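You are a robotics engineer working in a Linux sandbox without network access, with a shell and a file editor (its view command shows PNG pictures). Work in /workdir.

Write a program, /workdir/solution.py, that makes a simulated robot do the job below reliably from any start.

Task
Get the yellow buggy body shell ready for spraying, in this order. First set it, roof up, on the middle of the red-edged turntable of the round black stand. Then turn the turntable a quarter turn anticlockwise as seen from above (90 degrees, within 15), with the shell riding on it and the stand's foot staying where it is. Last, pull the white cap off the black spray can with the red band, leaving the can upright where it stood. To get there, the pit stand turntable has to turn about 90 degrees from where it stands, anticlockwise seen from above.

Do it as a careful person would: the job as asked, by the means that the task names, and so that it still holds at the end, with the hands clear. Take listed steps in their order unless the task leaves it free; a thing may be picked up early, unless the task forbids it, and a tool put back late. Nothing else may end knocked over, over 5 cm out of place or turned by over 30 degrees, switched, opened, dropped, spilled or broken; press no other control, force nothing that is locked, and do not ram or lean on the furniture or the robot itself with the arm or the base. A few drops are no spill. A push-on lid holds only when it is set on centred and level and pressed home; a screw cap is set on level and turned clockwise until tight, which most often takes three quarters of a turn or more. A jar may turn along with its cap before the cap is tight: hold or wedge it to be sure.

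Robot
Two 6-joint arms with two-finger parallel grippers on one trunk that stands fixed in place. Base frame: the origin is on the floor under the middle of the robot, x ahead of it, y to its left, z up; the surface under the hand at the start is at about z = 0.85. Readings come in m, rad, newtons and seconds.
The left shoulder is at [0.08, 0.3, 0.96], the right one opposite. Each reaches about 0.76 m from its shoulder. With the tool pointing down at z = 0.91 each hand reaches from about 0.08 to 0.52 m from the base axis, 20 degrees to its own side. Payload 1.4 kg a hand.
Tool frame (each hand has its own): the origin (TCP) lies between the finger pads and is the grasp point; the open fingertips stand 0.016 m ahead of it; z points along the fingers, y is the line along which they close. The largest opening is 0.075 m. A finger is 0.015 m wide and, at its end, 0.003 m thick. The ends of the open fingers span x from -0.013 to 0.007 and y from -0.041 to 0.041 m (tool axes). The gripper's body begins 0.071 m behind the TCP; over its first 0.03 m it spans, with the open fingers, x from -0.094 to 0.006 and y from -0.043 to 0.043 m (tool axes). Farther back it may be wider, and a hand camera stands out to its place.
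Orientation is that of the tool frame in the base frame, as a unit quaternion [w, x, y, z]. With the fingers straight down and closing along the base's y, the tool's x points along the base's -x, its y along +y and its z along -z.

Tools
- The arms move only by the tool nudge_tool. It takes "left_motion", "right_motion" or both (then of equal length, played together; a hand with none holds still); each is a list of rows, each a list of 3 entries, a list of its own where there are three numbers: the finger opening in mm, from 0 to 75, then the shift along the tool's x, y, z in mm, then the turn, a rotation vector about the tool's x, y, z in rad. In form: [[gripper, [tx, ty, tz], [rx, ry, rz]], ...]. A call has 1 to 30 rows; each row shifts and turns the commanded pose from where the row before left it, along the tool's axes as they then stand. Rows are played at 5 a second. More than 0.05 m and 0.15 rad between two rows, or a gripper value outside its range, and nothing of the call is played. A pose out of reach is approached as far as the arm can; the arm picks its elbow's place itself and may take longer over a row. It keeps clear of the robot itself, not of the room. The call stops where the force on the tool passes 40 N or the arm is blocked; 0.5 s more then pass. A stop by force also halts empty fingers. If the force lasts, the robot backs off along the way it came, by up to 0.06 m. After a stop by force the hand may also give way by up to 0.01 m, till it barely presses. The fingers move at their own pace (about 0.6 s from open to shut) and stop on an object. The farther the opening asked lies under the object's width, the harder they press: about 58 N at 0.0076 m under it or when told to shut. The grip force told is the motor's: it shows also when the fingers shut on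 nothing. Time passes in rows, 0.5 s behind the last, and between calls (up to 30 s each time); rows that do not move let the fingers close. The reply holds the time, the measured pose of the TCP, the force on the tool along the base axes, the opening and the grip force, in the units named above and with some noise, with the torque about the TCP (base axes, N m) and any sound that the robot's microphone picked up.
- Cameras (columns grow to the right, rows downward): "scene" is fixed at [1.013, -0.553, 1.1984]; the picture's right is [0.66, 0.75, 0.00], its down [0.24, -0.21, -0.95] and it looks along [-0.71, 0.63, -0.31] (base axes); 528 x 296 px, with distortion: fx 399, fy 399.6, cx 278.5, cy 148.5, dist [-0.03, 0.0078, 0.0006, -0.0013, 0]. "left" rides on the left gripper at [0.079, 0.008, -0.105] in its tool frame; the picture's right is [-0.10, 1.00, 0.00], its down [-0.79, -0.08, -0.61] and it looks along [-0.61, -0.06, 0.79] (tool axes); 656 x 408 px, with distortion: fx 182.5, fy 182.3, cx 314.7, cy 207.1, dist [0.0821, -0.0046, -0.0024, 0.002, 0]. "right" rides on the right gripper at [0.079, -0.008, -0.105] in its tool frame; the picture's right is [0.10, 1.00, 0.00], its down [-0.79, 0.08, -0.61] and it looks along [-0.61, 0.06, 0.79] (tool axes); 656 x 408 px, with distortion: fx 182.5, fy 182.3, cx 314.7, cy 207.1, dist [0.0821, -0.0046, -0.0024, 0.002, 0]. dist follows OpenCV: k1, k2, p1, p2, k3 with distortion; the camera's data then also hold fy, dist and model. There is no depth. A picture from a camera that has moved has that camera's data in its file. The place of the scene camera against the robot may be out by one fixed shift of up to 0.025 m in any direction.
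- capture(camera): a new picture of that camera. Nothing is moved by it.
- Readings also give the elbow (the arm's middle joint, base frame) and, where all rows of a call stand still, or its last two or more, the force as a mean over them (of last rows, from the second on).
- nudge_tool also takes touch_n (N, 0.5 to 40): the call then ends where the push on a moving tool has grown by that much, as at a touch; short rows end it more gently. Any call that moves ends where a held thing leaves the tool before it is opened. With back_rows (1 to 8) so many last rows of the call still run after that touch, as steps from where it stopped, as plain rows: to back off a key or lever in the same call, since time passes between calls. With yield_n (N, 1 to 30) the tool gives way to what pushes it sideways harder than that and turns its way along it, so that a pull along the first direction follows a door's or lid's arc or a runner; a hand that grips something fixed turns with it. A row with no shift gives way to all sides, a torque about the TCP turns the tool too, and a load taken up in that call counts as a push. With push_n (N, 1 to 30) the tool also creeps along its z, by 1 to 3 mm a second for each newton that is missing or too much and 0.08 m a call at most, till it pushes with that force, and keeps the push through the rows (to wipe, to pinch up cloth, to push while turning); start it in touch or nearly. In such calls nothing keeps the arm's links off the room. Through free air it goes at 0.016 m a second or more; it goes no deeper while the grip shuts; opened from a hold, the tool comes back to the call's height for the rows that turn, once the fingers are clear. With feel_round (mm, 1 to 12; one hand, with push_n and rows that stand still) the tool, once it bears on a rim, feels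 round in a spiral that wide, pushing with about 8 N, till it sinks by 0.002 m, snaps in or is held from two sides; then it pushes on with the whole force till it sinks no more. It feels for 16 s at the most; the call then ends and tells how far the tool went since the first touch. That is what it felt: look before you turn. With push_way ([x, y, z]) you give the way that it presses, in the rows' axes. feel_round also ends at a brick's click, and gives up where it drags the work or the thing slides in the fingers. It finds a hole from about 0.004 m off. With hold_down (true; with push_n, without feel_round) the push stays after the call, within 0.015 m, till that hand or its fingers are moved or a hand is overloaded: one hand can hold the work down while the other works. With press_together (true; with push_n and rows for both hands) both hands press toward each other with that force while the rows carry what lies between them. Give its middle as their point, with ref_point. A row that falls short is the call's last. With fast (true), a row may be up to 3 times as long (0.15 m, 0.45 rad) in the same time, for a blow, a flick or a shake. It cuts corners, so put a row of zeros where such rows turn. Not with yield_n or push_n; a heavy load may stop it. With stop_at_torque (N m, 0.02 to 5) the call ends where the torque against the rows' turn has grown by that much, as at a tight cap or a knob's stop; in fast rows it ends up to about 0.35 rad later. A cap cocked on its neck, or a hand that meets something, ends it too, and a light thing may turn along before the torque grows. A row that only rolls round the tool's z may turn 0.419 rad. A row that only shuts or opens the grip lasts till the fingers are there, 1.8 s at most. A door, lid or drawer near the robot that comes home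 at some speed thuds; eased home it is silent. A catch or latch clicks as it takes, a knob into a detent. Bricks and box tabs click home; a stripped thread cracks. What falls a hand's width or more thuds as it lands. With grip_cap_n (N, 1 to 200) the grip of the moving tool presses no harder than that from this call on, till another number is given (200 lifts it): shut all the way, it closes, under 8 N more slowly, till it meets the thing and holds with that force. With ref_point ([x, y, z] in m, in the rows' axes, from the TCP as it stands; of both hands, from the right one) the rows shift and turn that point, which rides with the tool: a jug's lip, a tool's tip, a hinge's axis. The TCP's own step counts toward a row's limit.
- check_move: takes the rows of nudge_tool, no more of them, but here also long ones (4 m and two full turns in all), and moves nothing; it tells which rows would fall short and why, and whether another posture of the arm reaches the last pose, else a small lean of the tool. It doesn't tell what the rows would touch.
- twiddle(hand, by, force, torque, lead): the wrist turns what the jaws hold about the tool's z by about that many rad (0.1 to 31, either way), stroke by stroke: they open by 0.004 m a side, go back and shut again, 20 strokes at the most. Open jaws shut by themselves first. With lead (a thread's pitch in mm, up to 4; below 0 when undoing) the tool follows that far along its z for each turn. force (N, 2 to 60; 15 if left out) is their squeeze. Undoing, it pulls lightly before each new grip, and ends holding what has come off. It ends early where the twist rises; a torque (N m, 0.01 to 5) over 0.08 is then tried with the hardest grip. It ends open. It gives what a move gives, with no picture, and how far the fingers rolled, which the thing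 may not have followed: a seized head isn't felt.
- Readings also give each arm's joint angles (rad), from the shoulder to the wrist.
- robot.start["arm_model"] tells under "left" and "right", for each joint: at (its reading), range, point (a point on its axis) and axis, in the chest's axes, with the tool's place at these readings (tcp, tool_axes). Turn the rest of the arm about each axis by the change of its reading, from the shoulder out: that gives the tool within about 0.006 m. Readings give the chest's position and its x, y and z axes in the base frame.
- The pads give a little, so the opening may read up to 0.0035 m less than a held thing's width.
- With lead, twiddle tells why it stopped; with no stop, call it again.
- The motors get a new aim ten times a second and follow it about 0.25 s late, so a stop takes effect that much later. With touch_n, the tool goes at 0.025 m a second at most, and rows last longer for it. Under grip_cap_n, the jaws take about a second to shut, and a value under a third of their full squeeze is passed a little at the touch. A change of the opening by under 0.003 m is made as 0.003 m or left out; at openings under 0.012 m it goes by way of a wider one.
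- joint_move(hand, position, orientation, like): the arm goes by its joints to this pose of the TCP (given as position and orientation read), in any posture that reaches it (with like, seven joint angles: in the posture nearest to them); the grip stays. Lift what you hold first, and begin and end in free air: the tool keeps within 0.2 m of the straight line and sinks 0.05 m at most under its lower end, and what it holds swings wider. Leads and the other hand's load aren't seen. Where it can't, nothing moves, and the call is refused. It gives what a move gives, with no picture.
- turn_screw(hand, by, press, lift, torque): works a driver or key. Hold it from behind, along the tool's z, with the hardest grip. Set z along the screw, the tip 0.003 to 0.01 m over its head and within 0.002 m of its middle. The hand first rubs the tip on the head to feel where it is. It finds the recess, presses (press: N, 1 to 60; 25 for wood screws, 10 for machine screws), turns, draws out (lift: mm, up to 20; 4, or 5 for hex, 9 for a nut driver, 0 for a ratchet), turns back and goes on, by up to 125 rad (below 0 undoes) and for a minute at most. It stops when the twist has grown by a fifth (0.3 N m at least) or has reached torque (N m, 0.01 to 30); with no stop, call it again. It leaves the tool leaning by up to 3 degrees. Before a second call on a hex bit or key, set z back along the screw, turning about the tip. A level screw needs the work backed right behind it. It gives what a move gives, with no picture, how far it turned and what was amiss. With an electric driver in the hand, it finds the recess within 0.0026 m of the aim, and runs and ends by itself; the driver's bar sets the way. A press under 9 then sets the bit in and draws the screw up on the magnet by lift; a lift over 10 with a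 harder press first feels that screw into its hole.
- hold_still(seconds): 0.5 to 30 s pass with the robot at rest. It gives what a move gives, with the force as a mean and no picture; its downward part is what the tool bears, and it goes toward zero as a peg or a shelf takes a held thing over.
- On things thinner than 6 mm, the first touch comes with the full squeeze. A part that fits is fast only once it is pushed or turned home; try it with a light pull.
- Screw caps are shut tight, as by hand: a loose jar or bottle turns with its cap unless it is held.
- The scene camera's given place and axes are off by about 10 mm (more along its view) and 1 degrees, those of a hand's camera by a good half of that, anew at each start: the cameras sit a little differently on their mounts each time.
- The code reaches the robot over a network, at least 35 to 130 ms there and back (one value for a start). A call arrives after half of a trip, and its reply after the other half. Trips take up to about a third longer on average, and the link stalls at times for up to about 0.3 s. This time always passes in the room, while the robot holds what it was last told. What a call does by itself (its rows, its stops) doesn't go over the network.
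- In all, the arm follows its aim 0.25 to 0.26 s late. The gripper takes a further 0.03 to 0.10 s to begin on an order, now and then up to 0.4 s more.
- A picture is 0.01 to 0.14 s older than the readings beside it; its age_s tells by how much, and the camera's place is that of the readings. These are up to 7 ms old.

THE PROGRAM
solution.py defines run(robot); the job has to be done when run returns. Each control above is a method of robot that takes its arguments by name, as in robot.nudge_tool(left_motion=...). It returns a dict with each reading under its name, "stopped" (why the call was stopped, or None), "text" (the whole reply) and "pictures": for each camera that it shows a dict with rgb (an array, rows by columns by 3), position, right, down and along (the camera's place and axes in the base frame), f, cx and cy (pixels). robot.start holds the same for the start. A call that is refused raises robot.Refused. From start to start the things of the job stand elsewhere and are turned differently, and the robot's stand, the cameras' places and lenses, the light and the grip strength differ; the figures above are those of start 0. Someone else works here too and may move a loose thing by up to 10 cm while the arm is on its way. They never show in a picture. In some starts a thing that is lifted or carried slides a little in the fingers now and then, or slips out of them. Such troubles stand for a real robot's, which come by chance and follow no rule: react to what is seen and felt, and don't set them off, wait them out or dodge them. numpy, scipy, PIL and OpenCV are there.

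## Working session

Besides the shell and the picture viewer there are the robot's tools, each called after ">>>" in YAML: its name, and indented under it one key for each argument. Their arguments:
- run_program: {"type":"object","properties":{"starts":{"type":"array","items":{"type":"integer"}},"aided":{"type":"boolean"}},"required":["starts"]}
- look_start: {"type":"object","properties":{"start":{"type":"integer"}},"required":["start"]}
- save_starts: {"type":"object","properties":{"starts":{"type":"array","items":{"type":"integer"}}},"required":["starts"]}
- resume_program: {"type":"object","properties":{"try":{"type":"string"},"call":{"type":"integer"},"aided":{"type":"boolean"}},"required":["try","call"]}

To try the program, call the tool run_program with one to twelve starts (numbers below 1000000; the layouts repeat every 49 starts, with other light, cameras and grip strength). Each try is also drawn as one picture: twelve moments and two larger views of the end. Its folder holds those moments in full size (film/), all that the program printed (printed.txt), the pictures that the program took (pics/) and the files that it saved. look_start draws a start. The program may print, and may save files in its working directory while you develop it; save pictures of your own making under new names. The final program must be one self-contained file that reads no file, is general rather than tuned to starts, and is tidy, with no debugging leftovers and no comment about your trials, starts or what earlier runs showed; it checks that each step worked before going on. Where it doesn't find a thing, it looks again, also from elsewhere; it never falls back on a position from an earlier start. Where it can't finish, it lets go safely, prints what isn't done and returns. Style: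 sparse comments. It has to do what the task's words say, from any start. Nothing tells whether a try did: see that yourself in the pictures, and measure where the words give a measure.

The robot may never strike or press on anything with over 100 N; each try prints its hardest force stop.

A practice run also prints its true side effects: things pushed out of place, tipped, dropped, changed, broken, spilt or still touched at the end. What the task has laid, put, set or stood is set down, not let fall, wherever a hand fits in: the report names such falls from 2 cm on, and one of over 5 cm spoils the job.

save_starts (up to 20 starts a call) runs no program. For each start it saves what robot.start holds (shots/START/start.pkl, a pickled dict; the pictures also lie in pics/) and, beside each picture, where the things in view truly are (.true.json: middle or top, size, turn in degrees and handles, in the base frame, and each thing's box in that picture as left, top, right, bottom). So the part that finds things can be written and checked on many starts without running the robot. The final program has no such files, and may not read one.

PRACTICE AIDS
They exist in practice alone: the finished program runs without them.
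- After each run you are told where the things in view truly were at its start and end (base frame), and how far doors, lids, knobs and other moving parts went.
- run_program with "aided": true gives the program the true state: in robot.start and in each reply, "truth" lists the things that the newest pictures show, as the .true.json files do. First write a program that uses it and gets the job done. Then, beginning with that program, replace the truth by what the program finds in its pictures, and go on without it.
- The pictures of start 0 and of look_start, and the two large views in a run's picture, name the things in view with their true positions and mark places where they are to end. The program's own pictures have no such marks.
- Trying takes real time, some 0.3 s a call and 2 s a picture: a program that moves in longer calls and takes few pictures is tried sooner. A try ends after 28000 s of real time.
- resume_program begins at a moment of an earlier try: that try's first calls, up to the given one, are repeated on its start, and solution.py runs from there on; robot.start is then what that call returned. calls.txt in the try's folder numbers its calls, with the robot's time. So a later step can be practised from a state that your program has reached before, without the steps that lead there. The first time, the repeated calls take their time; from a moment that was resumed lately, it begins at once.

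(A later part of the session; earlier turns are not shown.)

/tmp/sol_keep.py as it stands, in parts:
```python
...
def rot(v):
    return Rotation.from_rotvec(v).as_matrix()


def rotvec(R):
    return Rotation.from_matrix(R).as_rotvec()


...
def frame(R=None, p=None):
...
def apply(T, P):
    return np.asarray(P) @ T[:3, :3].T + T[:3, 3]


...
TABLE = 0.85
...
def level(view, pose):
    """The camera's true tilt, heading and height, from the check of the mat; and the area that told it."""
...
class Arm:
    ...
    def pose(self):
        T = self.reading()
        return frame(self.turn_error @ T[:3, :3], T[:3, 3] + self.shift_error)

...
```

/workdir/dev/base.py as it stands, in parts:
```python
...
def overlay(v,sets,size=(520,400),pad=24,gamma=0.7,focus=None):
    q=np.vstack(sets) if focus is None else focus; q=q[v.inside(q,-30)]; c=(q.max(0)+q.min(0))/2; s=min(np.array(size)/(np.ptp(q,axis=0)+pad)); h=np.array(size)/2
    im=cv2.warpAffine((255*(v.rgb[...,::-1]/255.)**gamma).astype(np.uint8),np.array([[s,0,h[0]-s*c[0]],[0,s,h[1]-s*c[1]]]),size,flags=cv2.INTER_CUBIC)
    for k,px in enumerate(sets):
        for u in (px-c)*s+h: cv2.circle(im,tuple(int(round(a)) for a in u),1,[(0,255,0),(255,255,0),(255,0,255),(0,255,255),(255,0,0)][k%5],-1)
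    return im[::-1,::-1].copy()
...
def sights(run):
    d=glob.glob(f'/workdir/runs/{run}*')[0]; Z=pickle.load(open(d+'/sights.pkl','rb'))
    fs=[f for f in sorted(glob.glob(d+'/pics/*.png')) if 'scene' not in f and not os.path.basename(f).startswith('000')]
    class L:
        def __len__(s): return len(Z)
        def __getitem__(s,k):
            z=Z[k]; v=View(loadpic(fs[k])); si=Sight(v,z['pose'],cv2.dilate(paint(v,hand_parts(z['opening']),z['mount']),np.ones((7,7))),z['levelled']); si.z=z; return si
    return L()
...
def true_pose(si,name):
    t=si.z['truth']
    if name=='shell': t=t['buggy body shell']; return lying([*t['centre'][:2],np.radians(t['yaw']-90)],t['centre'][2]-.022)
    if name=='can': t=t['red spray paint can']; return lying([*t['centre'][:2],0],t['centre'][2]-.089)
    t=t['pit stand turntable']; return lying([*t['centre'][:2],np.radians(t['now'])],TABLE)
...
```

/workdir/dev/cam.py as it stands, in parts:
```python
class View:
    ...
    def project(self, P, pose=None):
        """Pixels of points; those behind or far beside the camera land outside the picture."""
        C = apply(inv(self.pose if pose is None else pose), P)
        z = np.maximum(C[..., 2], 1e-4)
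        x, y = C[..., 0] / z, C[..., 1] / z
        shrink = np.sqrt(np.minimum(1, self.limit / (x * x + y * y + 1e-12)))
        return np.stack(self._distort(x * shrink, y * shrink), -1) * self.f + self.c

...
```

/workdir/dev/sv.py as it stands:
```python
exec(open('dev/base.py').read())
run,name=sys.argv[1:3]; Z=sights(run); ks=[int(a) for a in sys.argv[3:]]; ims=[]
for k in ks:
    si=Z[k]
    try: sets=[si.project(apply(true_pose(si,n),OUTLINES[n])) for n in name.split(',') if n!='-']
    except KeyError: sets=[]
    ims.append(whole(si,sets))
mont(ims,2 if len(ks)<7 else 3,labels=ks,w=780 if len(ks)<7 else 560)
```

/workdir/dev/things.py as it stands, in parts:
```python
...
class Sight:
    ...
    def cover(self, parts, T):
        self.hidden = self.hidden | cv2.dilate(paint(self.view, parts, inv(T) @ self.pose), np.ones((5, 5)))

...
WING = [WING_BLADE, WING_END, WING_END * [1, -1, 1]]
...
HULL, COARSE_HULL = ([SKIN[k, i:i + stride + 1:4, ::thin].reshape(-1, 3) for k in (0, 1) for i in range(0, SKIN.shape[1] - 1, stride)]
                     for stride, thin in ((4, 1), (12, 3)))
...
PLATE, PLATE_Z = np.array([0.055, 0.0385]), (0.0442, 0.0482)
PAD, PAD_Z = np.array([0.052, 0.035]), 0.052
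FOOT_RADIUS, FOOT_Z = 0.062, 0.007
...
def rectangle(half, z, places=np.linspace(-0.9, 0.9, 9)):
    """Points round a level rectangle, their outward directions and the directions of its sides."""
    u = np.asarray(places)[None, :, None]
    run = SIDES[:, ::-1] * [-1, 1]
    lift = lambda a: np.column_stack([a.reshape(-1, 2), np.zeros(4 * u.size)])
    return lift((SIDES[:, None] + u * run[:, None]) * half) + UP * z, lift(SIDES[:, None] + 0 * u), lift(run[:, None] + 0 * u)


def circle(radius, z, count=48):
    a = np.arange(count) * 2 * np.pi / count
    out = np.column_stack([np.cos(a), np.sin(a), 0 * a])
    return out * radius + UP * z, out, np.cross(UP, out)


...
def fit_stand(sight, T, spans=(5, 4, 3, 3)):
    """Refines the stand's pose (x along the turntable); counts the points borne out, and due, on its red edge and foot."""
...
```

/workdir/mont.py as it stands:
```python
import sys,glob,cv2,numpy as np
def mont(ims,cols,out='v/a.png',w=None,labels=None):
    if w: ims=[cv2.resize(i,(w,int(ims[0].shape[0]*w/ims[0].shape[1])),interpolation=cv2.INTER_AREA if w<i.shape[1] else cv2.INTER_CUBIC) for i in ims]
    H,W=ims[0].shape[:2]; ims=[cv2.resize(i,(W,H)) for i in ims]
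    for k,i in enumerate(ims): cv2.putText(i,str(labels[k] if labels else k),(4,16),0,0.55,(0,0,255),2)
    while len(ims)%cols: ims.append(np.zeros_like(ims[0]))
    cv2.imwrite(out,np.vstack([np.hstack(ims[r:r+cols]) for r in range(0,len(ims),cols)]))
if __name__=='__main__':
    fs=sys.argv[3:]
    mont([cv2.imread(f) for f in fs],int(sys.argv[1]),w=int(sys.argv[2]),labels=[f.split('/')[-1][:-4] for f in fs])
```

View /workdir/v/a.png

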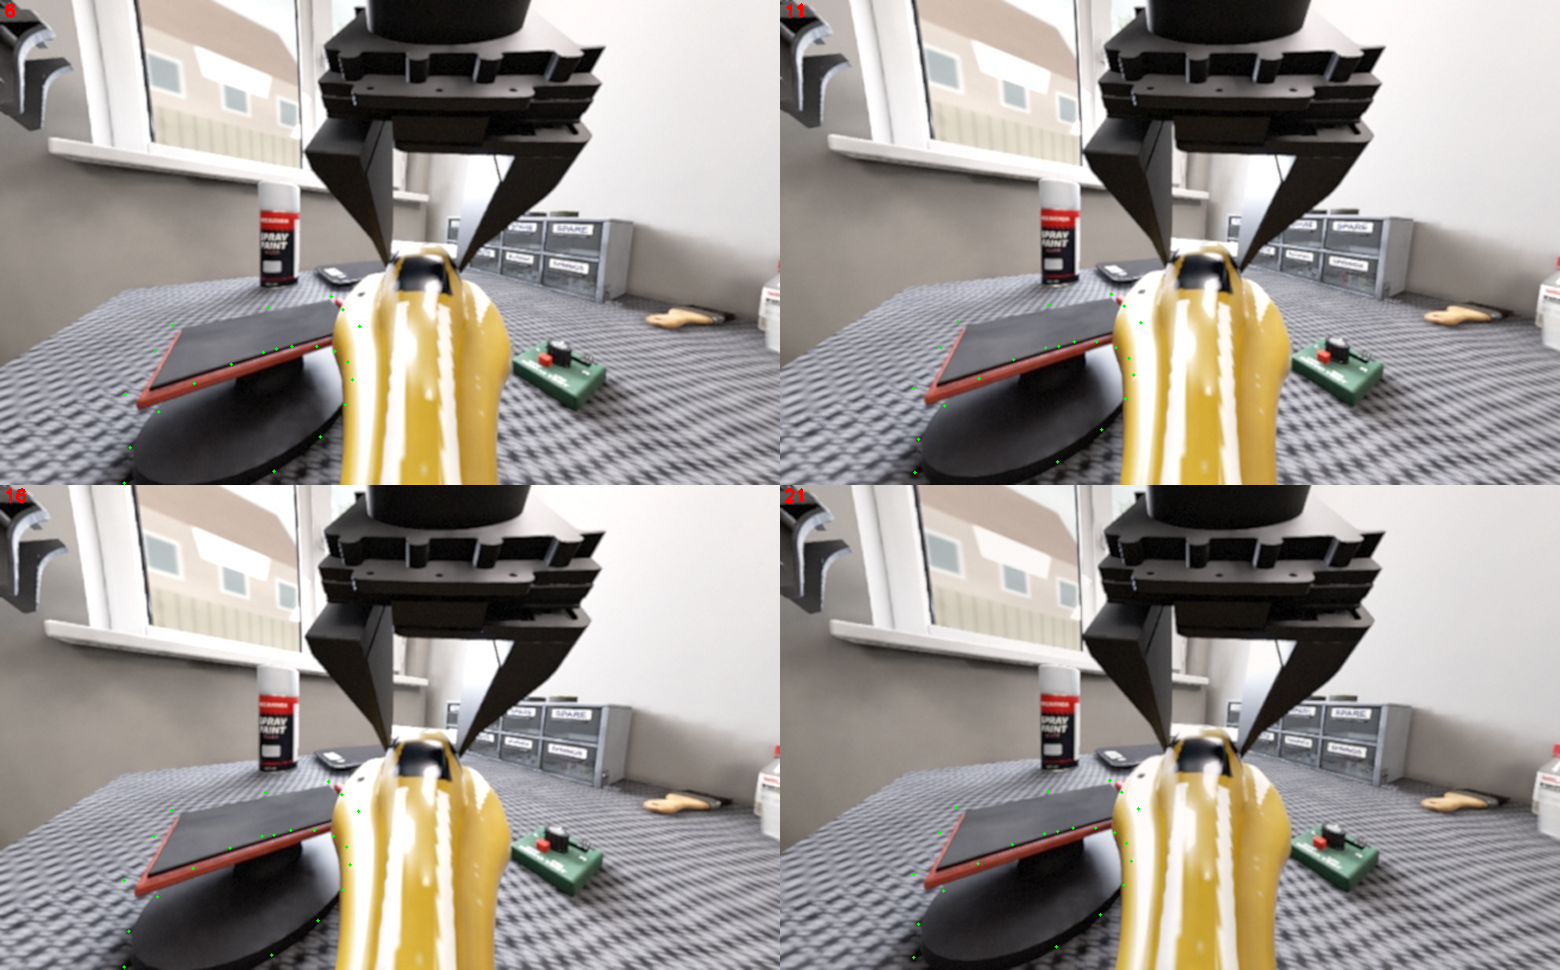

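```bash
cd /workdir && cat dev/edges.py dev/cam.py dev/weave.py dev/hand.py dev/body.py && cat > dev/t60.py <<'EOF'
exec(open('dev/base.py').read())
ims=[]
for run,k in [('022_start7',6),('022_start7',16),('022_start8',12),('022_start8',17)]:
    si=sights(run)[k]; P=true_pose(si,'stand'); S=true_pose(si,'shell')
    si.cover(HULL+WING,S)
    F,c=fit_stand(si,P,spans=(12,8,6,4,3)); print(c.tolist(),(F-P)[:3,3]*1000, np.degrees(rotvec(F[:3,:3]@P[:3,:3].T)))
    sets=[si.project(apply(F,s[0])) for s in (rectangle(PLATE,PLATE_Z[0]),rectangle(PLATE,PLATE_Z[1]),rectangle(PAD,PAD_Z),circle(FOOT_RADIUS,0),circle(FOOT_RADIUS,FOOT_Z))]
    si.view.rgb=si.view.rgb.copy(); si.view.rgb[si.hidden>0,2]=200
    ims.append(overlay(si.view,sets,size=(780,560)))
mont(ims,2,w=780)
EOF
python3 dev/t60.py
```

```text
def nudge(T, x):
    return frame(rot(x[3:6]) @ T[:3, :3], T[:3, 3] + x[:3])


def slopes(image, px, normal, span, soft):
    t = np.arange(-span - 2, span + 2.01, 0.5)
    tangent = normal[:, ::-1] * [1, -1]
    line = px[:, None] + normal[:, None] * t[:, None]
    profile = sum(sample(image, line + s * tangent[:, None]) for s in (-1, 0, 1)) / 3
    return t[3:-3], -gaussian_filter1d(profile, 2 * soft, axis=1, order=1)[:, 3:-3] * 5 * soft


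def crests(t, drop, span):
    i = 1 + np.argmax((drop * (1 - 0.4 * (t / span) ** 2))[:, 1:-1], axis=1)
    a, b, c = (drop[np.arange(len(drop)), i + k] for k in (-1, 0, 1))
    return t[i] + 0.25 * np.clip((a - c) / np.minimum(a - 2 * b + c, -1e-9), -1, 1), b


def find_edges(image, px, normal, span, soft=0.8):
    """Along each outward normal: offset (px) and height of the clearest drop of the image."""
    return crests(*slopes(image, px, normal, span, soft), span)


def find_line(image, px, normal, span):
    """The same for one straight edge of any colours through all the points."""
    t, drop = slopes(image, px, normal, span, 0.8)
    return crests(t, np.tile(abs(np.median(drop, axis=0)).mean(-1), (len(px), 1)), span)


def fit_step(pixels, x, goal, normal, weight, sigma, scale):
    """Robust Gauss-Newton: the parameters, near 0 by sigma, that bring pixels(x) onto the edges at goal."""
    across = lambda x: ((pixels(x) - goal) * normal).sum(1)
    r = across(x)
    J = np.column_stack([(across(x + e * 1e-5) - r) / 1e-5 for e in np.eye(len(x))])
    prior = np.diag(1 / np.asarray(sigma) ** 2)
    step = np.zeros(len(x))
    for _ in range(6):
        w = weight / (1 + ((r + J @ step) / scale) ** 2) ** 2 / scale ** 2
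        step = -np.linalg.solve((J.T * w) @ J + prior, (J.T * w) @ r + prior @ x)
    return x + step, r + J @ step
class View:
    """One picture with its lens; pose maps camera axes (right, down, along) into the base frame."""

    def __init__(self, pic):
        self.rgb = np.ascontiguousarray(pic["rgb"])
        self.gray = np.log(self.rgb.astype(np.float32).mean(2) + 8)
        self.f = np.array([pic["f"], pic.get("fy", pic["f"])])
        self.c = np.array([pic["cx"], pic["cy"]])
        self.dist = np.array(pic.get("dist", np.zeros(5)), float)
        R = Rotation.from_matrix(np.column_stack([pic["right"], pic["down"], pic["along"]])).as_matrix()
        self.pose = frame(R, pic["position"])
        self.size = np.array(self.rgb.shape[1::-1])
        corners = np.array([[0, 0], [0, 1], [1, 0], [1, 1]]) * self.size
        self.limit = 1.1 * (self.normal(corners) ** 2).sum(-1).max()

    def _distort(self, x, y):
        k1, k2, p1, p2, k3 = self.dist
        r2 = x * x + y * y
        g = 1 + r2 * (k1 + r2 * (k2 + r2 * k3))
        return x * g + 2 * p1 * x * y + p2 * (r2 + 2 * x * x), y * g + p1 * (r2 + 2 * y * y) + 2 * p2 * x * y

    def normal(self, px):
        goal = (np.asarray(px, float) - self.c) / self.f
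        n = goal.copy()
        for _ in range(25):
            n += 0.7 * (goal - np.stack(self._distort(n[..., 0], n[..., 1]), -1))
        return n

    def project(self, P, pose=None):
        """Pixels of points; those behind or far beside the camera land outside the picture."""
        C = apply(inv(self.pose if pose is None else pose), P)
        z = np.maximum(C[..., 2], 1e-4)
        x, y = C[..., 0] / z, C[..., 1] / z
        shrink = np.sqrt(np.minimum(1, self.limit / (x * x + y * y + 1e-12)))
        return np.stack(self._distort(x * shrink, y * shrink), -1) * self.f + self.c

    def rays(self, px, pose=None):
        n = self.normal(px)
        return np.concatenate([n, np.ones_like(n[..., :1])], -1) @ (self.pose if pose is None else pose)[:3, :3].T

    def on_plane(self, px, z, pose=None):
        o = (self.pose if pose is None else pose)[:3, 3]
        d = self.rays(px, pose)
        return o + d * ((z - o[2]) / np.minimum(d[..., 2:], -1e-3))

    def inside(self, px, margin=2):
        return ((px >= margin) & (px <= self.size - 1 - margin)).all(-1)


def sample(image, px, border=0):
    px = np.asarray(px, np.float32)
    flat = px.reshape(-1, 2)
    pad = 256 - len(flat) % 256
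    grid = np.concatenate([flat, np.zeros((pad, 2), np.float32)]).reshape(-1, 256, 2)
    out = cv2.remap(image, grid, None, cv2.INTER_LINEAR, borderMode=cv2.BORDER_CONSTANT, borderValue=border)
    return out.reshape((-1,) + image.shape[2:])[:len(flat)].reshape(px.shape[:-1] + image.shape[2:])
TABLE = 0.85
CELL = 0.002
WEAVE = np.array([[80.4, -27.3], [27.3, 80.4]])


def weave(view, pose, P, seen, blur):
    """On a level grid of points: the two waves of the mat's check, and how surely they are there."""
    px = view.project(P, pose)
    seen = (seen & view.inside(px)).astype(np.float32)
    smooth = lambda a, s: cv2.GaussianBlur(a.astype(np.float32), (0, 0), s / CELL)
    flat = sample(view.gray, px)
    detail = (flat - smooth(flat * seen, 0.005) / (smooth(seen, 0.005) + 1e-6)) * seen
    energy = np.sqrt(smooth(detail ** 2, blur)) + 0.02
    phases = [2 * np.pi * P[..., :2] @ k for k in WEAVE]
    Z = [(smooth(detail * np.cos(a), blur) - 1j * smooth(detail * np.sin(a), blur)) / energy for a in phases]
    return Z, np.clip((np.minimum(abs(Z[0]), abs(Z[1])) - 0.15) / 0.15, 0, 1) * seen


def grid(x, y, z=TABLE):
    X, Y = np.meshgrid(x, y, indexing="ij")
    return np.dstack([X, Y, np.full_like(X, z)])


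def weave_terms(view, pose, reach, blur, lag):
    """Phase drift of the mat's check between pairs of places, as seen from this pose."""
    half = min(reach * (pose[2, 3] - TABLE), 0.36)
    g = np.arange(-half, half, CELL)
    P = grid(pose[0, 3] + g, pose[1, 3] + g)
    Z, trust = weave(view, pose, P, np.hypot(g[:, None], g) < half, blur)
    every = (slice(None, None, 3),) * 2
    d, trust = (P - pose[:3, 3])[every], trust[every]
    slide = np.stack([np.cross(e, d) for e in np.eye(3)] + [np.broadcast_to(UP, d.shape)], -2)
    slide = slide[..., :2] - slide[..., 2:] * (d[..., :2] / d[..., 2:])[..., None, :]
    n = max(1, round(lag / CELL / 3))
    rows = []
    for k, z in zip(WEAVE, Z):
        z, J = z[every], slide @ k
        for a, b in ((np.s_[n:, :], np.s_[:-n, :]), (np.s_[:, n:], np.s_[:, :-n])):
            w = trust[a] * trust[b]
            m = w > 0
            rows.append(np.column_stack([(J[a] - J[b])[m], np.angle(z[a] * z[b].conj())[m] / (2 * np.pi), w[m]]))
    return np.concatenate(rows), trust.sum() * (3 * CELL) ** 2


def level(view, pose):
    """The camera's true tilt, heading and height, from the check of the mat; and the area that told it."""
    pose, done = pose.copy(), np.zeros(4)
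    prior = np.diag(1 / np.array([0.06, 0.06, 0.06, 0.012]) ** 2)
    for reach, blur, lag in [(1.6, 0.006, 0.006)] * 2 + [(2.2, 0.007, 0.012)] * 2 + [(2.8, 0.009, 0.03)] * 2 + [(2.8, 0.009, 0.06)] * 2:
        rows, area = weave_terms(view, pose, reach, blur, lag)
        J, drift, w = rows[:, :4], rows[:, 4], rows[:, 5]
        spread = 0.012 * np.sqrt(lag / 0.001)
        step = np.zeros(4)
        for _ in range(4):
            k = w / (1 + ((drift - J @ step) / (2 * spread)) ** 2) / spread ** 2 / 30
            step = np.linalg.solve((J.T * k) @ J + prior, (J.T * k) @ drift - prior @ done)
        done += step
        pose = frame(rot(step[:3]) @ pose[:3, :3], pose[:3, 3] + UP * step[3])
    return pose, area
FINGER = np.array([[6.5, 1.7, 16.0], [5.1, 7.7, -11.0], [6.1, 22.9, -50.6], [7.6, 22.2, -57.2],
                   [0.5, 1.0, 17.3], [-7.3, 0.0, 12.6], [-38.9, 1.6, -23.0]]) / 1000
FINGER_EDGES = [(0, 1, 5, 1), (1, 2, 14, 1), (2, 3, 3, 1), (4, 5, 3, -1), (5, 6, 12, -1)]
FINGER_ROOT = np.array([[8, 0, -70], [8, 25, -70], [-70, 0, -62], [-70, 25, -66]]) / 1000


def box(x, y, z):
    return np.array([[a, b, c] for a in x for b in y for c in z], float)


def hand_parts(opening):
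    """Convex pieces of a gripper, in its tool frame."""
    finger = np.vstack([FINGER, FINGER_ROOT]) + [0, opening / 2, 0]
    rail = box((-0.094, 0.008), (-0.055, 0.055), (-0.059, -0.1))
    motor = box((-0.08, -0.008), (-0.036, 0.036), (-0.1, -0.17))
    return [finger, finger * [1, -1, 1], rail, motor]


def paint(view, parts, pose, mask=None, zoom=1):
    if mask is None:
        mask = np.zeros(view.size[::-1] * zoom, np.uint8)
    for P in parts:
        px = (view.project(P, pose) + 0.5) * zoom - 0.5
        cv2.fillConvexPoly(mask, cv2.convexHull(np.round(px * 8).astype(np.int32)), 1, shift=3)
    return mask


def finger_outline(view, opening, mount):
    P, D = [], []
    for s in (1, -1):
        for a, b, n, way in FINGER_EDGES:
            d = FINGER[b] - FINGER[a]
            P.append((FINGER[a] + d * (np.arange(n)[:, None] + 0.5) / n + [0, opening / 2, 0]) * [1, s, 1])
            D.append(np.tile(d * [s, 1, s] * way, (n, 1)))
    P, D = np.vstack(P), np.vstack(D)
    px = view.project(P, mount)
    along = view.project(P + 0.01 * D, mount) - px
    return P, px, along[:, ::-1] * [1, -1] / np.linalg.norm(along, axis=1, keepdims=True)


def fit_mount(shots, mount):
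    """Where the camera really sits on the hand, from the outline of the open fingers in its pictures."""
    dark = [-np.log(cv2.GaussianBlur(v.rgb.astype(np.float32).mean(2), (0, 0), 0.5) + 12) for v, _ in shots]
    g = np.arange(-0.02, 0.0201, 0.002)
    shifts = np.stack(np.meshgrid(g, g, g), -1).reshape(-1, 3)
    score = 0
    for (view, opening), image in zip(shots, dark):
        P, _, n = finger_outline(view, opening, mount)
        px = view.project(P - shifts[:, None], mount)
        score += np.clip(sample(image, px - 2.5 * n) - sample(image, px + 2.5 * n), -0.3, 0.6).mean(1)
    x = np.r_[shifts[score.argmax()], 0, 0, 0]
    for span in (5, 4, 3, 3):
        found = []
        for (view, opening), image in zip(shots, dark):
            P, px, n = finger_outline(view, opening, nudge(mount, x))
            d, height = find_edges(image, px, n, span, 1.0)
            found.append((P, px + n * d[:, None], n, np.clip(height / 0.5, 0, 1)))
        P, goal, n, w = (np.concatenate(a) for a in zip(*found))
        x, r = fit_step(lambda x: view.project(P, nudge(mount, x)), x, goal, n, w, [0.006] * 3 + [0.006] * 3, 1.0)
    return nudge(mount, x), np.mean((abs(r) < 1) & (w > 0.3))
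def strung(a, b, gap):
    a, b = np.array(a, float), np.array(b, float)
    return a + (b - a) * np.linspace(0, 1, int(np.ceil(np.linalg.norm((b - a)[:3]) / gap)) + 1)[:, None]


def beads(*corners, gap=6):
    """Balls (x, y, z, radius, given in mm) along a line through these corners."""
    return np.vstack([strung(a, b, gap) for a, b in zip(corners, corners[1:])]) / 1000


FINGER_BALLS = np.vstack([
    beads((-6, 1, 12, 1), (0, 1, 16, 1), (5, 1, 15, 1), (3, 4, -11, 4), gap=4),
    beads((3, 4, -11, 4), (0, 16, -50, 7)), beads((0, 3, -11, 3), (2, 4, -52, 4), gap=10),
    beads((-6, 1, 12, 1), (-37, 3, -23, 3), gap=4), beads((-37, 3, -23, 3), (-58, 4, -42, 4), (-88, 5, -53, 5)),
    beads((-14, 5, -14, 5), (-26, 10, -48, 11), gap=10)])
BODY_BALLS = np.vstack([beads((-2, y, -69, 10), (-84, y, -69, 10), gap=14) for y in (-38, -13, 13, 38)]
                       + [beads((-44, 0, -95, 31), (-44, 0, -175, 31), gap=20), beads((-82, -12, -88, 14), (-82, 12, -88, 14), gap=12),
                          beads((-15, 0, -124, 6), (80, 0, -117, 9), gap=12), beads((84, -8, -112, 15), (84, 8, -112, 15), gap=16)])


def moved(T, balls):
    return np.column_stack([apply(T, balls[:, :3]), balls[:, 3]])


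def hand_balls(T, opening):
    finger = FINGER_BALLS + [0, opening / 2, 0, 0]
    return moved(T, np.vstack([finger, finger * [1, -1, 1, 1], BODY_BALLS]))


def arm_balls(joints):
    _, elbow, pitch, wrist = joints
    motor = wrist + 0.065 * unit(wrist - pitch)
    u = np.linspace(0, 1, 7)[:, None]
    return np.column_stack([np.vstack([elbow + (pitch - elbow) * u, pitch + (motor - pitch) * u]), np.full(14, 0.04)])
[[4, 12], [3, 4]] [ 1.9143 -0.1167 -0.1103] [-0.003  -0.0063  2.9127]
[[5, 12], [3, 4]] [ 2.5398 -1.3358  0.1027] [-0.0181  0.0052 -1.9881]
[[6, 8], [0, 3]] [-0.9717  9.3807  0.3902] [-0.0148  0.0013 -0.1653]
[[6, 10], [0, 1]] [-4.1569  3.0037  0.0957] [-0.018   0.0046 -1.7532]
```

View /workdir/v/a.png

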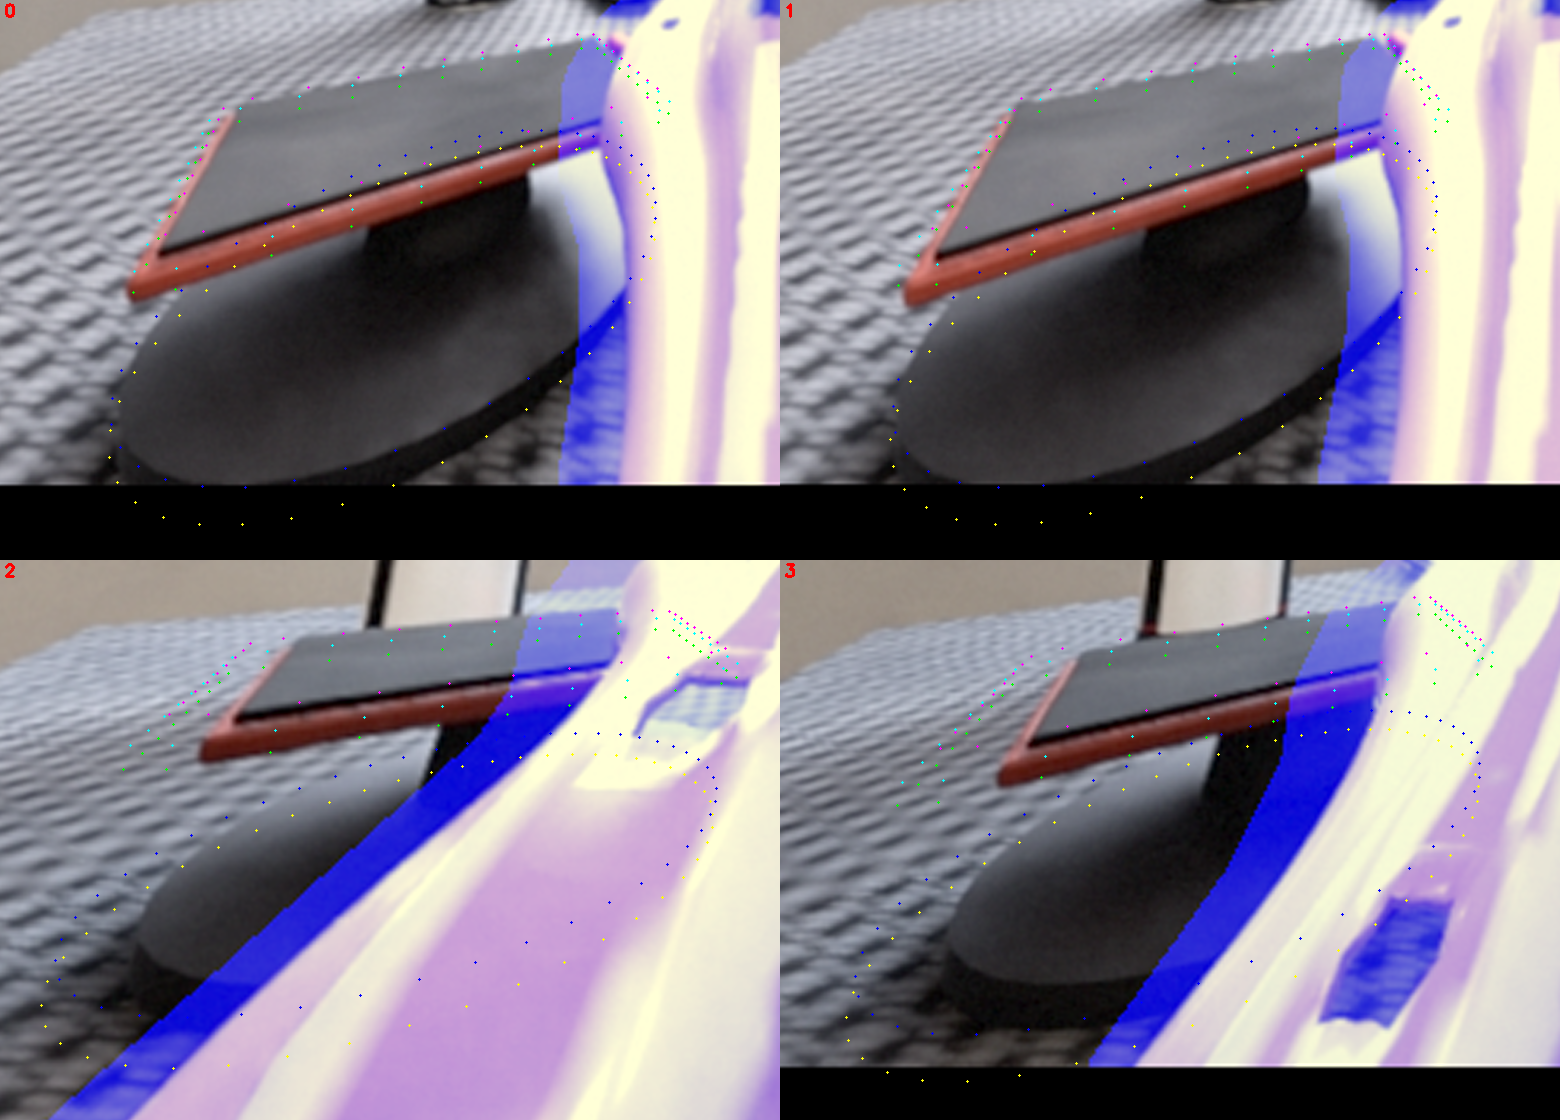

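```bash
cd /workdir && cut -c1-180 runs/022_start18/log.txt | head -48; cut -c1-180 runs/022_start17/log.txt | grep -v "push err" | head -70
```

```text
===== the bench is not surveyed 0.0
#0 look left lev True err [ 2.9  1.1 -1.1] [ 0.   0.  -6.4]
  spot can [0.5004 0.2888 0.8504] -0.0 | err [-0.6 -5.2] -0.0 tilt 0
#1 look right lev True err [ 3.7  1.1 -4.8] [ 0.   0.  -4.5]
  spot can [0.5074 0.3028 0.852 ] 0.0 | err [6.4 8.8] 0.0 tilt 0
  spot stand [0.6275 0.1075 0.8501] 14.1 | err [7.5 7.5] 14.1 tilt 0
  spot shell [ 0.64   -0.1691  0.85  ] -39.4 | err [10.   5.9] 0.6 tilt 0
===== the shell is not set on the turntable 15.4
#2 look right lev True err [ 2.6  3.3 -4.3] [ 0.   0.  -6.8]
  spot stand [0.6213 0.1064 0.8498] 2.8 | err [1.3 6.4] 2.8 tilt 0
  spot can [0.5032 0.3005 0.8494] 0.0 | err [2.2 6.5] 0.0 tilt 0
#3 look right lev True err [ 3.6  1.3 -4.2] [ 0.   0.  -4.8]
  spot shell [ 0.6341 -0.1735  0.85  ] -39.8 | err [4.1 1.5] 0.2 tilt 0
DUMP 1
#4 look right lev True err [ 3.4  1.4 -4.7] [ 0.   0.  -4.5]
#5 look right lev True err [ 3.  -0.8 -4.7] [ 0.   0.  -3.6]
#6 look right lev True err [ 2.9  3.9 -4.8] [ 0.   0.  -2.1]
#7 look right lev False err [ 2.9  3.9 -4.8] [ 0.   0.  -2.1]
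  spot can MISS
#8 look right lev False err [ 2.9  3.9 -4.8] [ 0.   0.  -2.1]
  spot can MISS
#9 look right lev False err [ 2.9  3.9 -4.8] [ 0.   0.  -2.1]
  spot can MISS
#10 look left lev True err [ 2.9  1.  -0.9] [ 0.   0.  -7.4]
  spot can [0.5012 0.2896 0.8499] -0.0 | err [ 0.2 -4.4] -0.0 tilt 0
#11 look right lev True err [ 0.1  5.1 -3.5] [ 0.   0.  -5.9]
  spot can [0.5047 0.3024 0.8501] -0.0 | err [3.7 8.4] -0.0 tilt 0
#12 look left lev True err [ 0.9  1.4 -0.7] [ 0.   0.  -6.7]
  spot can [0.4958 0.2971 0.8516] -0.0 | err [-5.2  3.1] -0.0 tilt 0
SHIFT [0.    0.015]
#13 look left lev False err [ 0.9  1.4 -0.7] [ 8.9  5.3 -6.7]
  spot can [0.4989 0.3019 0.85  ] 0.0 | err [-2.1  7.9] 0.0 tilt 0
track False [-5.8 -0.5] lean [-0.4 -0.7]
TROUBLE the can is no longer where it was seen
DUMP 2
#14 look right lev True err [ 3.1  3.4 -3.9] [ 0.   0.  -7.4]
  spot stand [0.6209 0.1061 0.8497] 3.4 | err [0.9 6.1] 3.4 tilt 0
  spot can [0.5028 0.2996 0.8495] -0.0 | err [1.8 5.6] -0.0 tilt 0
#15 look right lev True err [ 3.8  1.2 -4.4] [ 0.   0.  -4.8]
  spot shell [ 0.6339 -0.174   0.85  ] -39.8 | err [3.9 1. ] 0.2 tilt 0
DUMP 3
#16 look right lev True err [ 3.5  1.4 -4.7] [ 0.  0. -4.]
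#17 look right lev True err [ 3.1 -0.9 -4.8] [ 0.   0.  -3.7]
#18 look right lev True err [ 2.9  3.9 -4.8] [ 0.   0.  -2.1]
#19 look right lev False err [ 2.9  3.9 -4.8] [ 0.   0.  -2.1]
  spot can MISS
#20 look right lev False err [ 2.9  3.9 -4.8] [ 0.   0.  -2.1]
  spot can MISS
===== the bench is not surveyed 0.0
#0 look left lev True err [-2.7 -4.6  0.6] [0.  0.  8.5]
  spot can [0.5094 0.0781 0.8517] -0.0 | err [3.4 2.1] -0.0 tilt 0
#1 look right lev True err [-0.7  2.2 -2.1] [ 0.   0.  -4.4]
  spot can [0.5058 0.08   0.8504] 0.0 | err [-0.2  4. ] 0.0 tilt 0
  spot stand [ 0.5678 -0.0453  0.85  ] 177.8 | err [-2.2  4.7] 177.8 tilt 0
  spot shell [ 0.5721 -0.2968  0.85  ] 28.6 | err [2.1 4.2] 0.6 tilt 0
===== the shell is not set on the turntable 15.8
#2 look right lev True err [-2.3  0.8 -2.4] [ 0.   0.  -5.9]
  spot stand [ 0.5667 -0.0478  0.85  ] 177.5 | err [-3.3  2.2] 177.5 tilt 0
  spot can [0.5042 0.0794 0.8511] 0.0 | err [-1.8  3.4] 0.0 tilt 0
#3 look right lev True err [ 0.6  2.4 -2. ] [ 0.   0.  -6.4]
  spot shell [ 0.5725 -0.3028  0.85  ] 28.7 | err [ 2.5 -1.8] 0.7 tilt 0
DUMP 1
#4 look right lev True err [-1.4  1.9 -1.8] [  0.    0.  -10.5]
  spot can [0.5052 0.0815 0.85  ] 0.0 | err [-0.8  5.5] 0.0 tilt 0
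#5 look left lev True err [-1.6 -4.   1.1] [0.  0.  8.9]
  spot can [0.5124 0.0733 0.8495] -0.0 | err [ 6.4 -2.7] -0.0 tilt 0
SHIFT [0.03  0.045]
#6 look left lev False err [-1.6 -4.   1.1] [-7.2  8.3  8.9]
  spot can [0.5159 0.0829 0.85  ] 0.0 | err [9.9 6.9] 0.0 tilt 0
track True [10.7  1.4] lean [0.1 0. ]
#7 look left lev False err [-1.6 -4.   1.1] [-7.2  8.3  8.9]
  spot can [0.5165 0.0845 0.85  ] 0.0 | err [10.5  8.5] 0.0 tilt 0
track True [0.7 1.6] lean [-0. -0.]
took left t 59.2 p [0.5148 0.0859 0.9613] lead [ 3.2 -0.1  2.5] F [-2.8 -0.2  0. ] op 0.0658 
can up left t 62.9 p [0.5031 0.0818 0.9715] lead [ 9.7 -0.3 44.4] F [-0.3  0.5 -9.2] op 0.0658 
  truth [([0.507, 0.077, 0.949], 2), ([0.51, 0.078, 1.032], 2)]
can over left t 67.6 p [0.5339 0.1279 0.971 ] lead [ 5.3  1.6 21.8] F [ 0.6 -0.6 -1.2] op 0.0658 
  truth [([0.537, 0.121, 0.948], 1), ([0.538, 0.122, 1.032], 1)]
can down left t 71.5 p [0.5315 0.1272 0.9622] lead [ 6.2  2.3 -5.3] F [-5.9  1.6  3.6] op 0.0658 
  truth [([0.534, 0.121, 0.94], 1), ([0.536, 0.121, 1.023], 1)]
  truth [([0.532, 0.122, 0.939], 0), ([0.532, 0.122, 1.023], 0)]
#8 look right lev True err [-1.6  1.3 -2.4] [  0.    0.  -13.4]
  spot can [0.5325 0.1271 0.849 ] 0.0 | err [0.5 5.1] 0.0 tilt 0
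#9 look right lev True err [-0.2  3.8 -1.1] [ 0.   0.  -6.6]
  spot stand [ 0.5724 -0.0525  0.8499] 0.6 | err [ 2.4 -2.5] 0.6 tilt 0
  spot can [0.5351 0.1193 0.8493] 0.0 | err [ 3.1 -2.7] 0.0 tilt 0
#10 look right lev True err [ 0.9  2.2 -2.3] [ 0.   0.  -7.4]
  spot shell [ 0.5723 -0.3007  0.85  ] 28.6 | err [2.3 0.3] 0.6 tilt 0
plan [49. 51.] None
#11 look right lev True err [ 0.8  3.2 -1.9] [ 0.   0.  -6.5]
  spot shell [ 0.5708 -0.3005  0.8512] 29.4 | err [0.8 0.5] 1.4 tilt 0
pregrasp share 0.64 shift [-1.2  1.   1.2] 0.8
pinched right t 111.8 p [ 0.5594 -0.3063  0.8903] lead [ 0.1 -0.4  4.7] F [0.7 0.7 0.5] op 0.0454 
#12 look right lev False err [ 0.8  3.2 -1.9] [ 0.   0.  -6.5]
  held pinched op 0.0454 share 0.15 [ 2.5 -2.  -0. ] [ 1.1 -0.3  0.1] | true [-0.8  1.6  1. ] tilt 0 yaw -0.5
#13 look right lev True err [-0.9  4.  -2.2] [ 0.  0. -7.]
  held beside op 0.0445 share 0.49 [ 4.5 -3.5  3.7] [-1.7 -1.  -3. ] | true [-4.  -0.7  0.7] tilt 1 yaw -0.6
  spot stand [ 0.5706 -0.047   0.8501] -0.9 | err [0.6 3. ] -0.9 tilt 0
beside [[7, 14], [9, 12]] [-1.7  5.5]
#14 look right lev True err [-0.7  3.  -2. ] [  0.    0.  -12.4]
  held hover op 0.0445 share 0.17 [ 3.5 -1.6 -1.1] [ 3.1  0.9 -0.9] | true [-4.6 -2.1  3.7] tilt 1 yaw -1.0
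above [-0.2 -0.6  7.4]
down1 [-0.5  0.5  0. ]
down2 [-0.7 -0.6 -0.1]
#15 look right lev True err [-0.9  1.3 -2.4] [ 0.   0.  -9.5]
  spot shell [ 0.5751 -0.0419  0.902 ] 50.2 | err [2.1 5.1] 0.2 tilt 0
  spot stand [ 0.571  -0.0449  0.8501] -1.4 | err [1.  5.1] -1.4 tilt 0
counts [[6, 7], [13, 17]] dyaw -1.7
  spot can [0.5334 0.1279 0.8506] 0.0 | err [1.4 5.9] 0.0 tilt 0
OFFSET [-4.9  1.2]
TRUE OFFSET [-4.2  0.4] rel 50 tilt 0
===== the turntable is not turned 129.6
REST 90.3
push right [ 52. -18. -18. -18.  -3.  12.  27.  42.  42.  42.]
#16 look right lev True err [-2.  -0.5 -1. ] [ 0.   0.  -4.5]
#17 look right lev True err [-0.8  1.  -2.7] [ 0.   0.  -9.2]
  spot shell [ 0.5697 -0.0429  0.902 ] 139.0 | err [2.7 4.1] 0.0 tilt 0
  spot stand [ 0.5723 -0.0451  0.85  ] 87.6 | err [2.3 4.9] -3.3 tilt 0
```

```bash
cd /workdir && python3 dev/sv.py 022_start18 can 7 8 9 11 12 13
```

```text
(no output)
```

View /workdir/v/a.png

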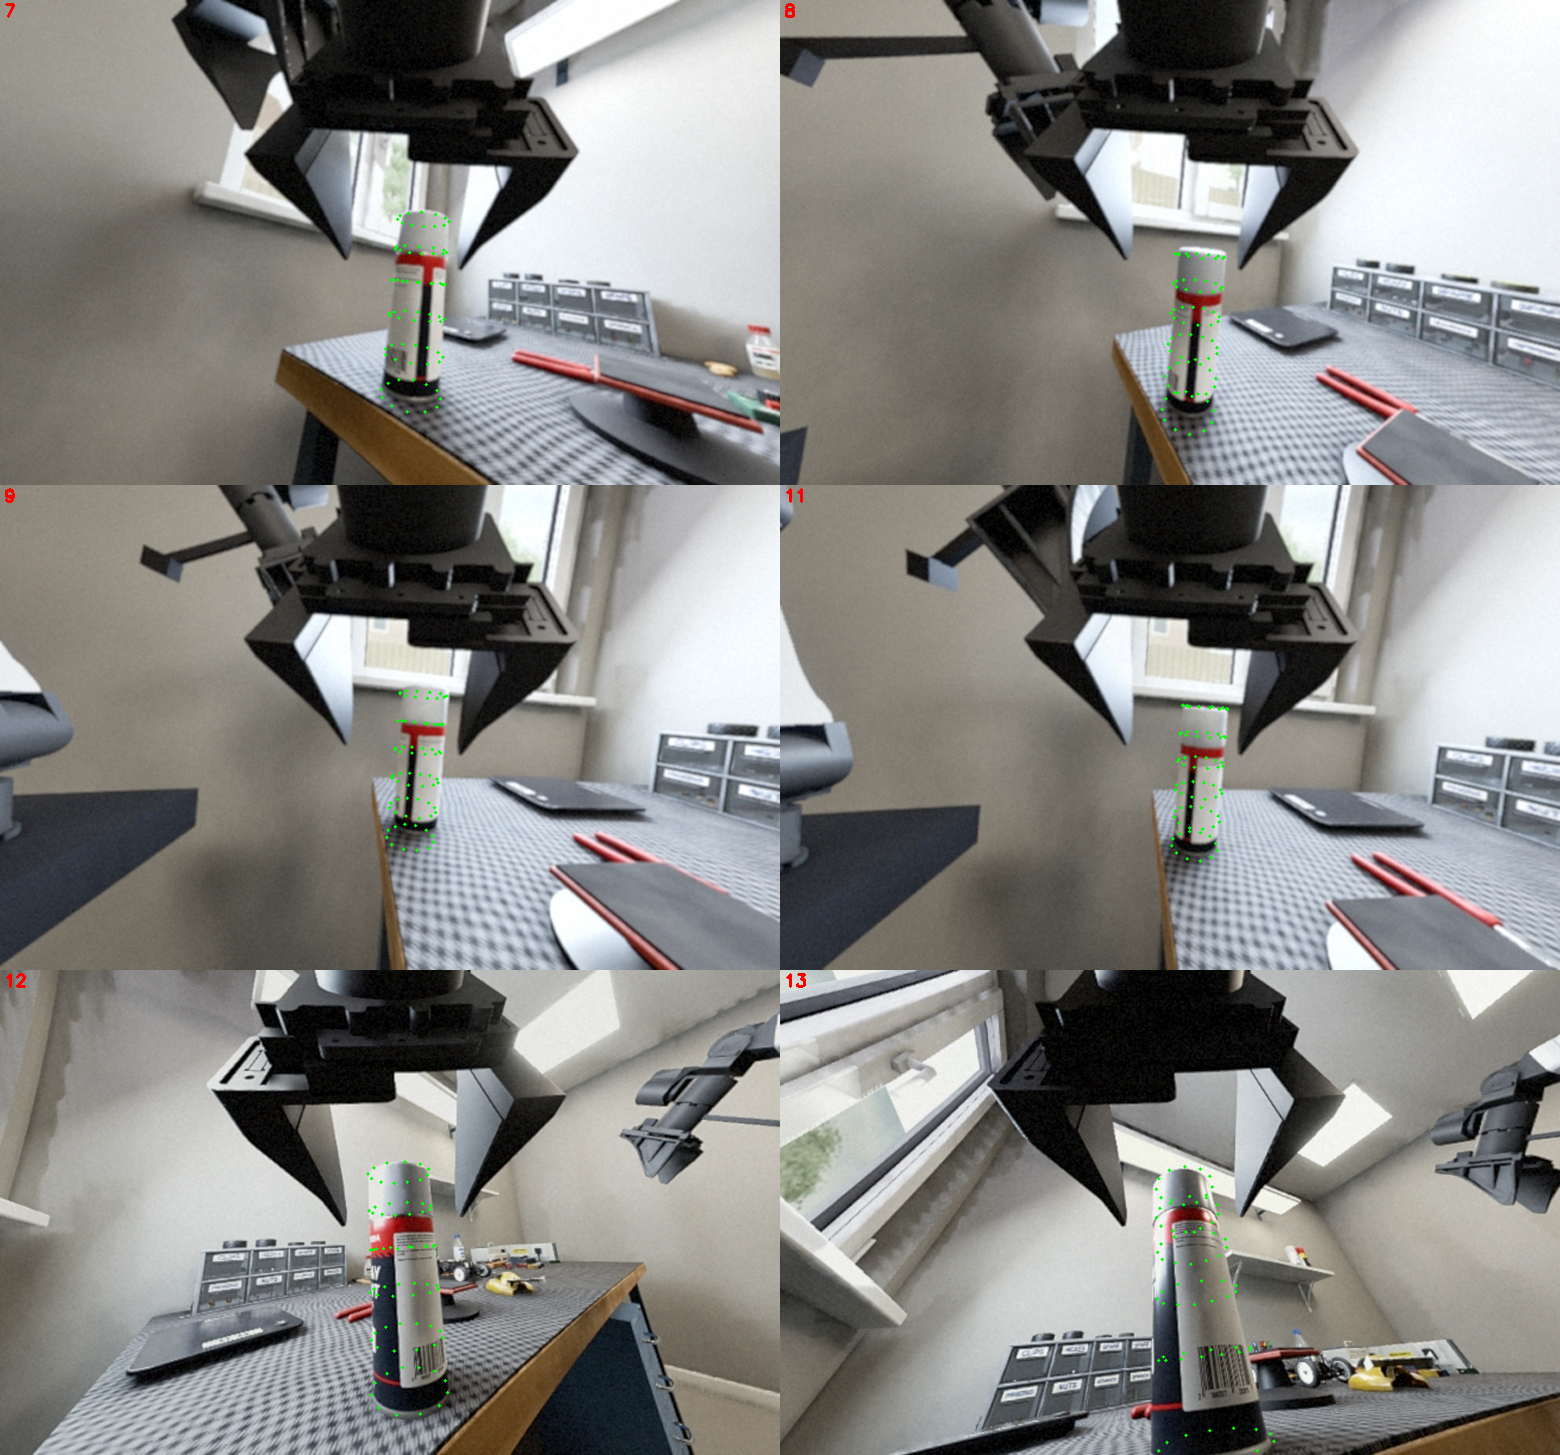

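```bash
cd /workdir && cat > dev/t61.py <<'EOF'
exec(open('dev/base.py').read())
Z=sights('022_start18')
for k in (7,8,9,11,13):
    si=Z[k]; t=time.time(); P,a=level(si.view,si.pose); print(k,'h %.3f'%(si.pose[2,3]-TABLE),'area %.4f'%a,np.degrees(rotvec(P[:3,:3]@si.pose[:3,:3].T)).round(1),(1000*(P-si.pose)[2,3]).round(1),'%.2fs'%(time.time()-t))
    for d in (-.06,-.03,.03,.06):
        P0=si.pose@frame(rot([d,0,0])); P,a=level(si.view,P0); print('    ',d,'area %.4f'%a,np.degrees(rotvec(P[:3,:3]@si.pose[:3,:3].T)).round(1),(1000*(P-si.pose)[2,3]).round(1))
EOF
python3 dev/t61.py; ls runs | tr '\n' ' '
```

```text
7 h 0.121 area 0.0127 [-1.  -0.1  2.2] -4.6 0.17s
     -0.06 area 0.0127 [-0.9 -0.2  2.3] -5.0
     -0.03 area 0.0126 [-1.  -0.1  2.2] -4.7
     0.03 area 0.0127 [-1.  -0.1  2.2] -4.4
     0.06 area 0.0127 [-1.  -0.1  2.2] -4.3
8 h 0.222 area 0.0188 [-1.1  0.3  1.8] -2.5 0.28s
     -0.06 area 0.0188 [-1.   0.3  1.8] -3.2
     -0.03 area 0.0188 [-1.1  0.3  1.8] -2.8
     0.03 area 0.0187 [-1.2  0.3  1.8] -2.2
     0.06 area 0.0188 [-1.2  0.3  1.8] -1.9
9 h 0.159 area 0.0193 [-2.6  1.2  1. ] 0.9 0.24s
     -0.06 area 0.0193 [-2.6  1.1  1. ] 0.5
     -0.03 area 0.0193 [-2.6  1.2  1. ] 0.7
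     0.03 area 0.0193 [-2.7  1.2  1. ] 1.1
     0.06 area 0.0193 [-2.7  1.2  1. ] 1.3
11 h 0.192 area 0.0220 [-0.1  0.   0. ] 0.6 0.26s
     -0.06 area 0.0219 [-0.  0.  0.] 0.2
     -0.03 area 0.0220 [-0.  0.  0.] 0.4
     0.03 area 0.0220 [-0.1  0.   0. ] 0.9
     0.06 area 0.0220 [-0.2  0.1  0. ] 1.1
13 h 0.029 area 0.0000 [0. 0. 0.] 0.0 0.02s
     -0.06 area 0.0000 [-1.8 -2.9 -0.3] 0.0
     -0.03 area 0.0000 [-0.9 -1.5 -0.2] 0.0
     0.03 area 0.0000 [0.9 1.5 0.2] 0.0
     0.06 area 0.0000 [1.8 2.9 0.3] 0.0
002_start1 005_start0 006_start37 006_start45 006_start7 007_start7 008_start5 009_start2 010_start4 011_start4 012_start2 013_start4 014_start4 015_start4 016_start4 017_start4 018_start4 019_start4 020_start23 020_start4 020_start6 021_start17 021_start7 021_start8 022_start17 022_start18 022_start7 022_start8 
```

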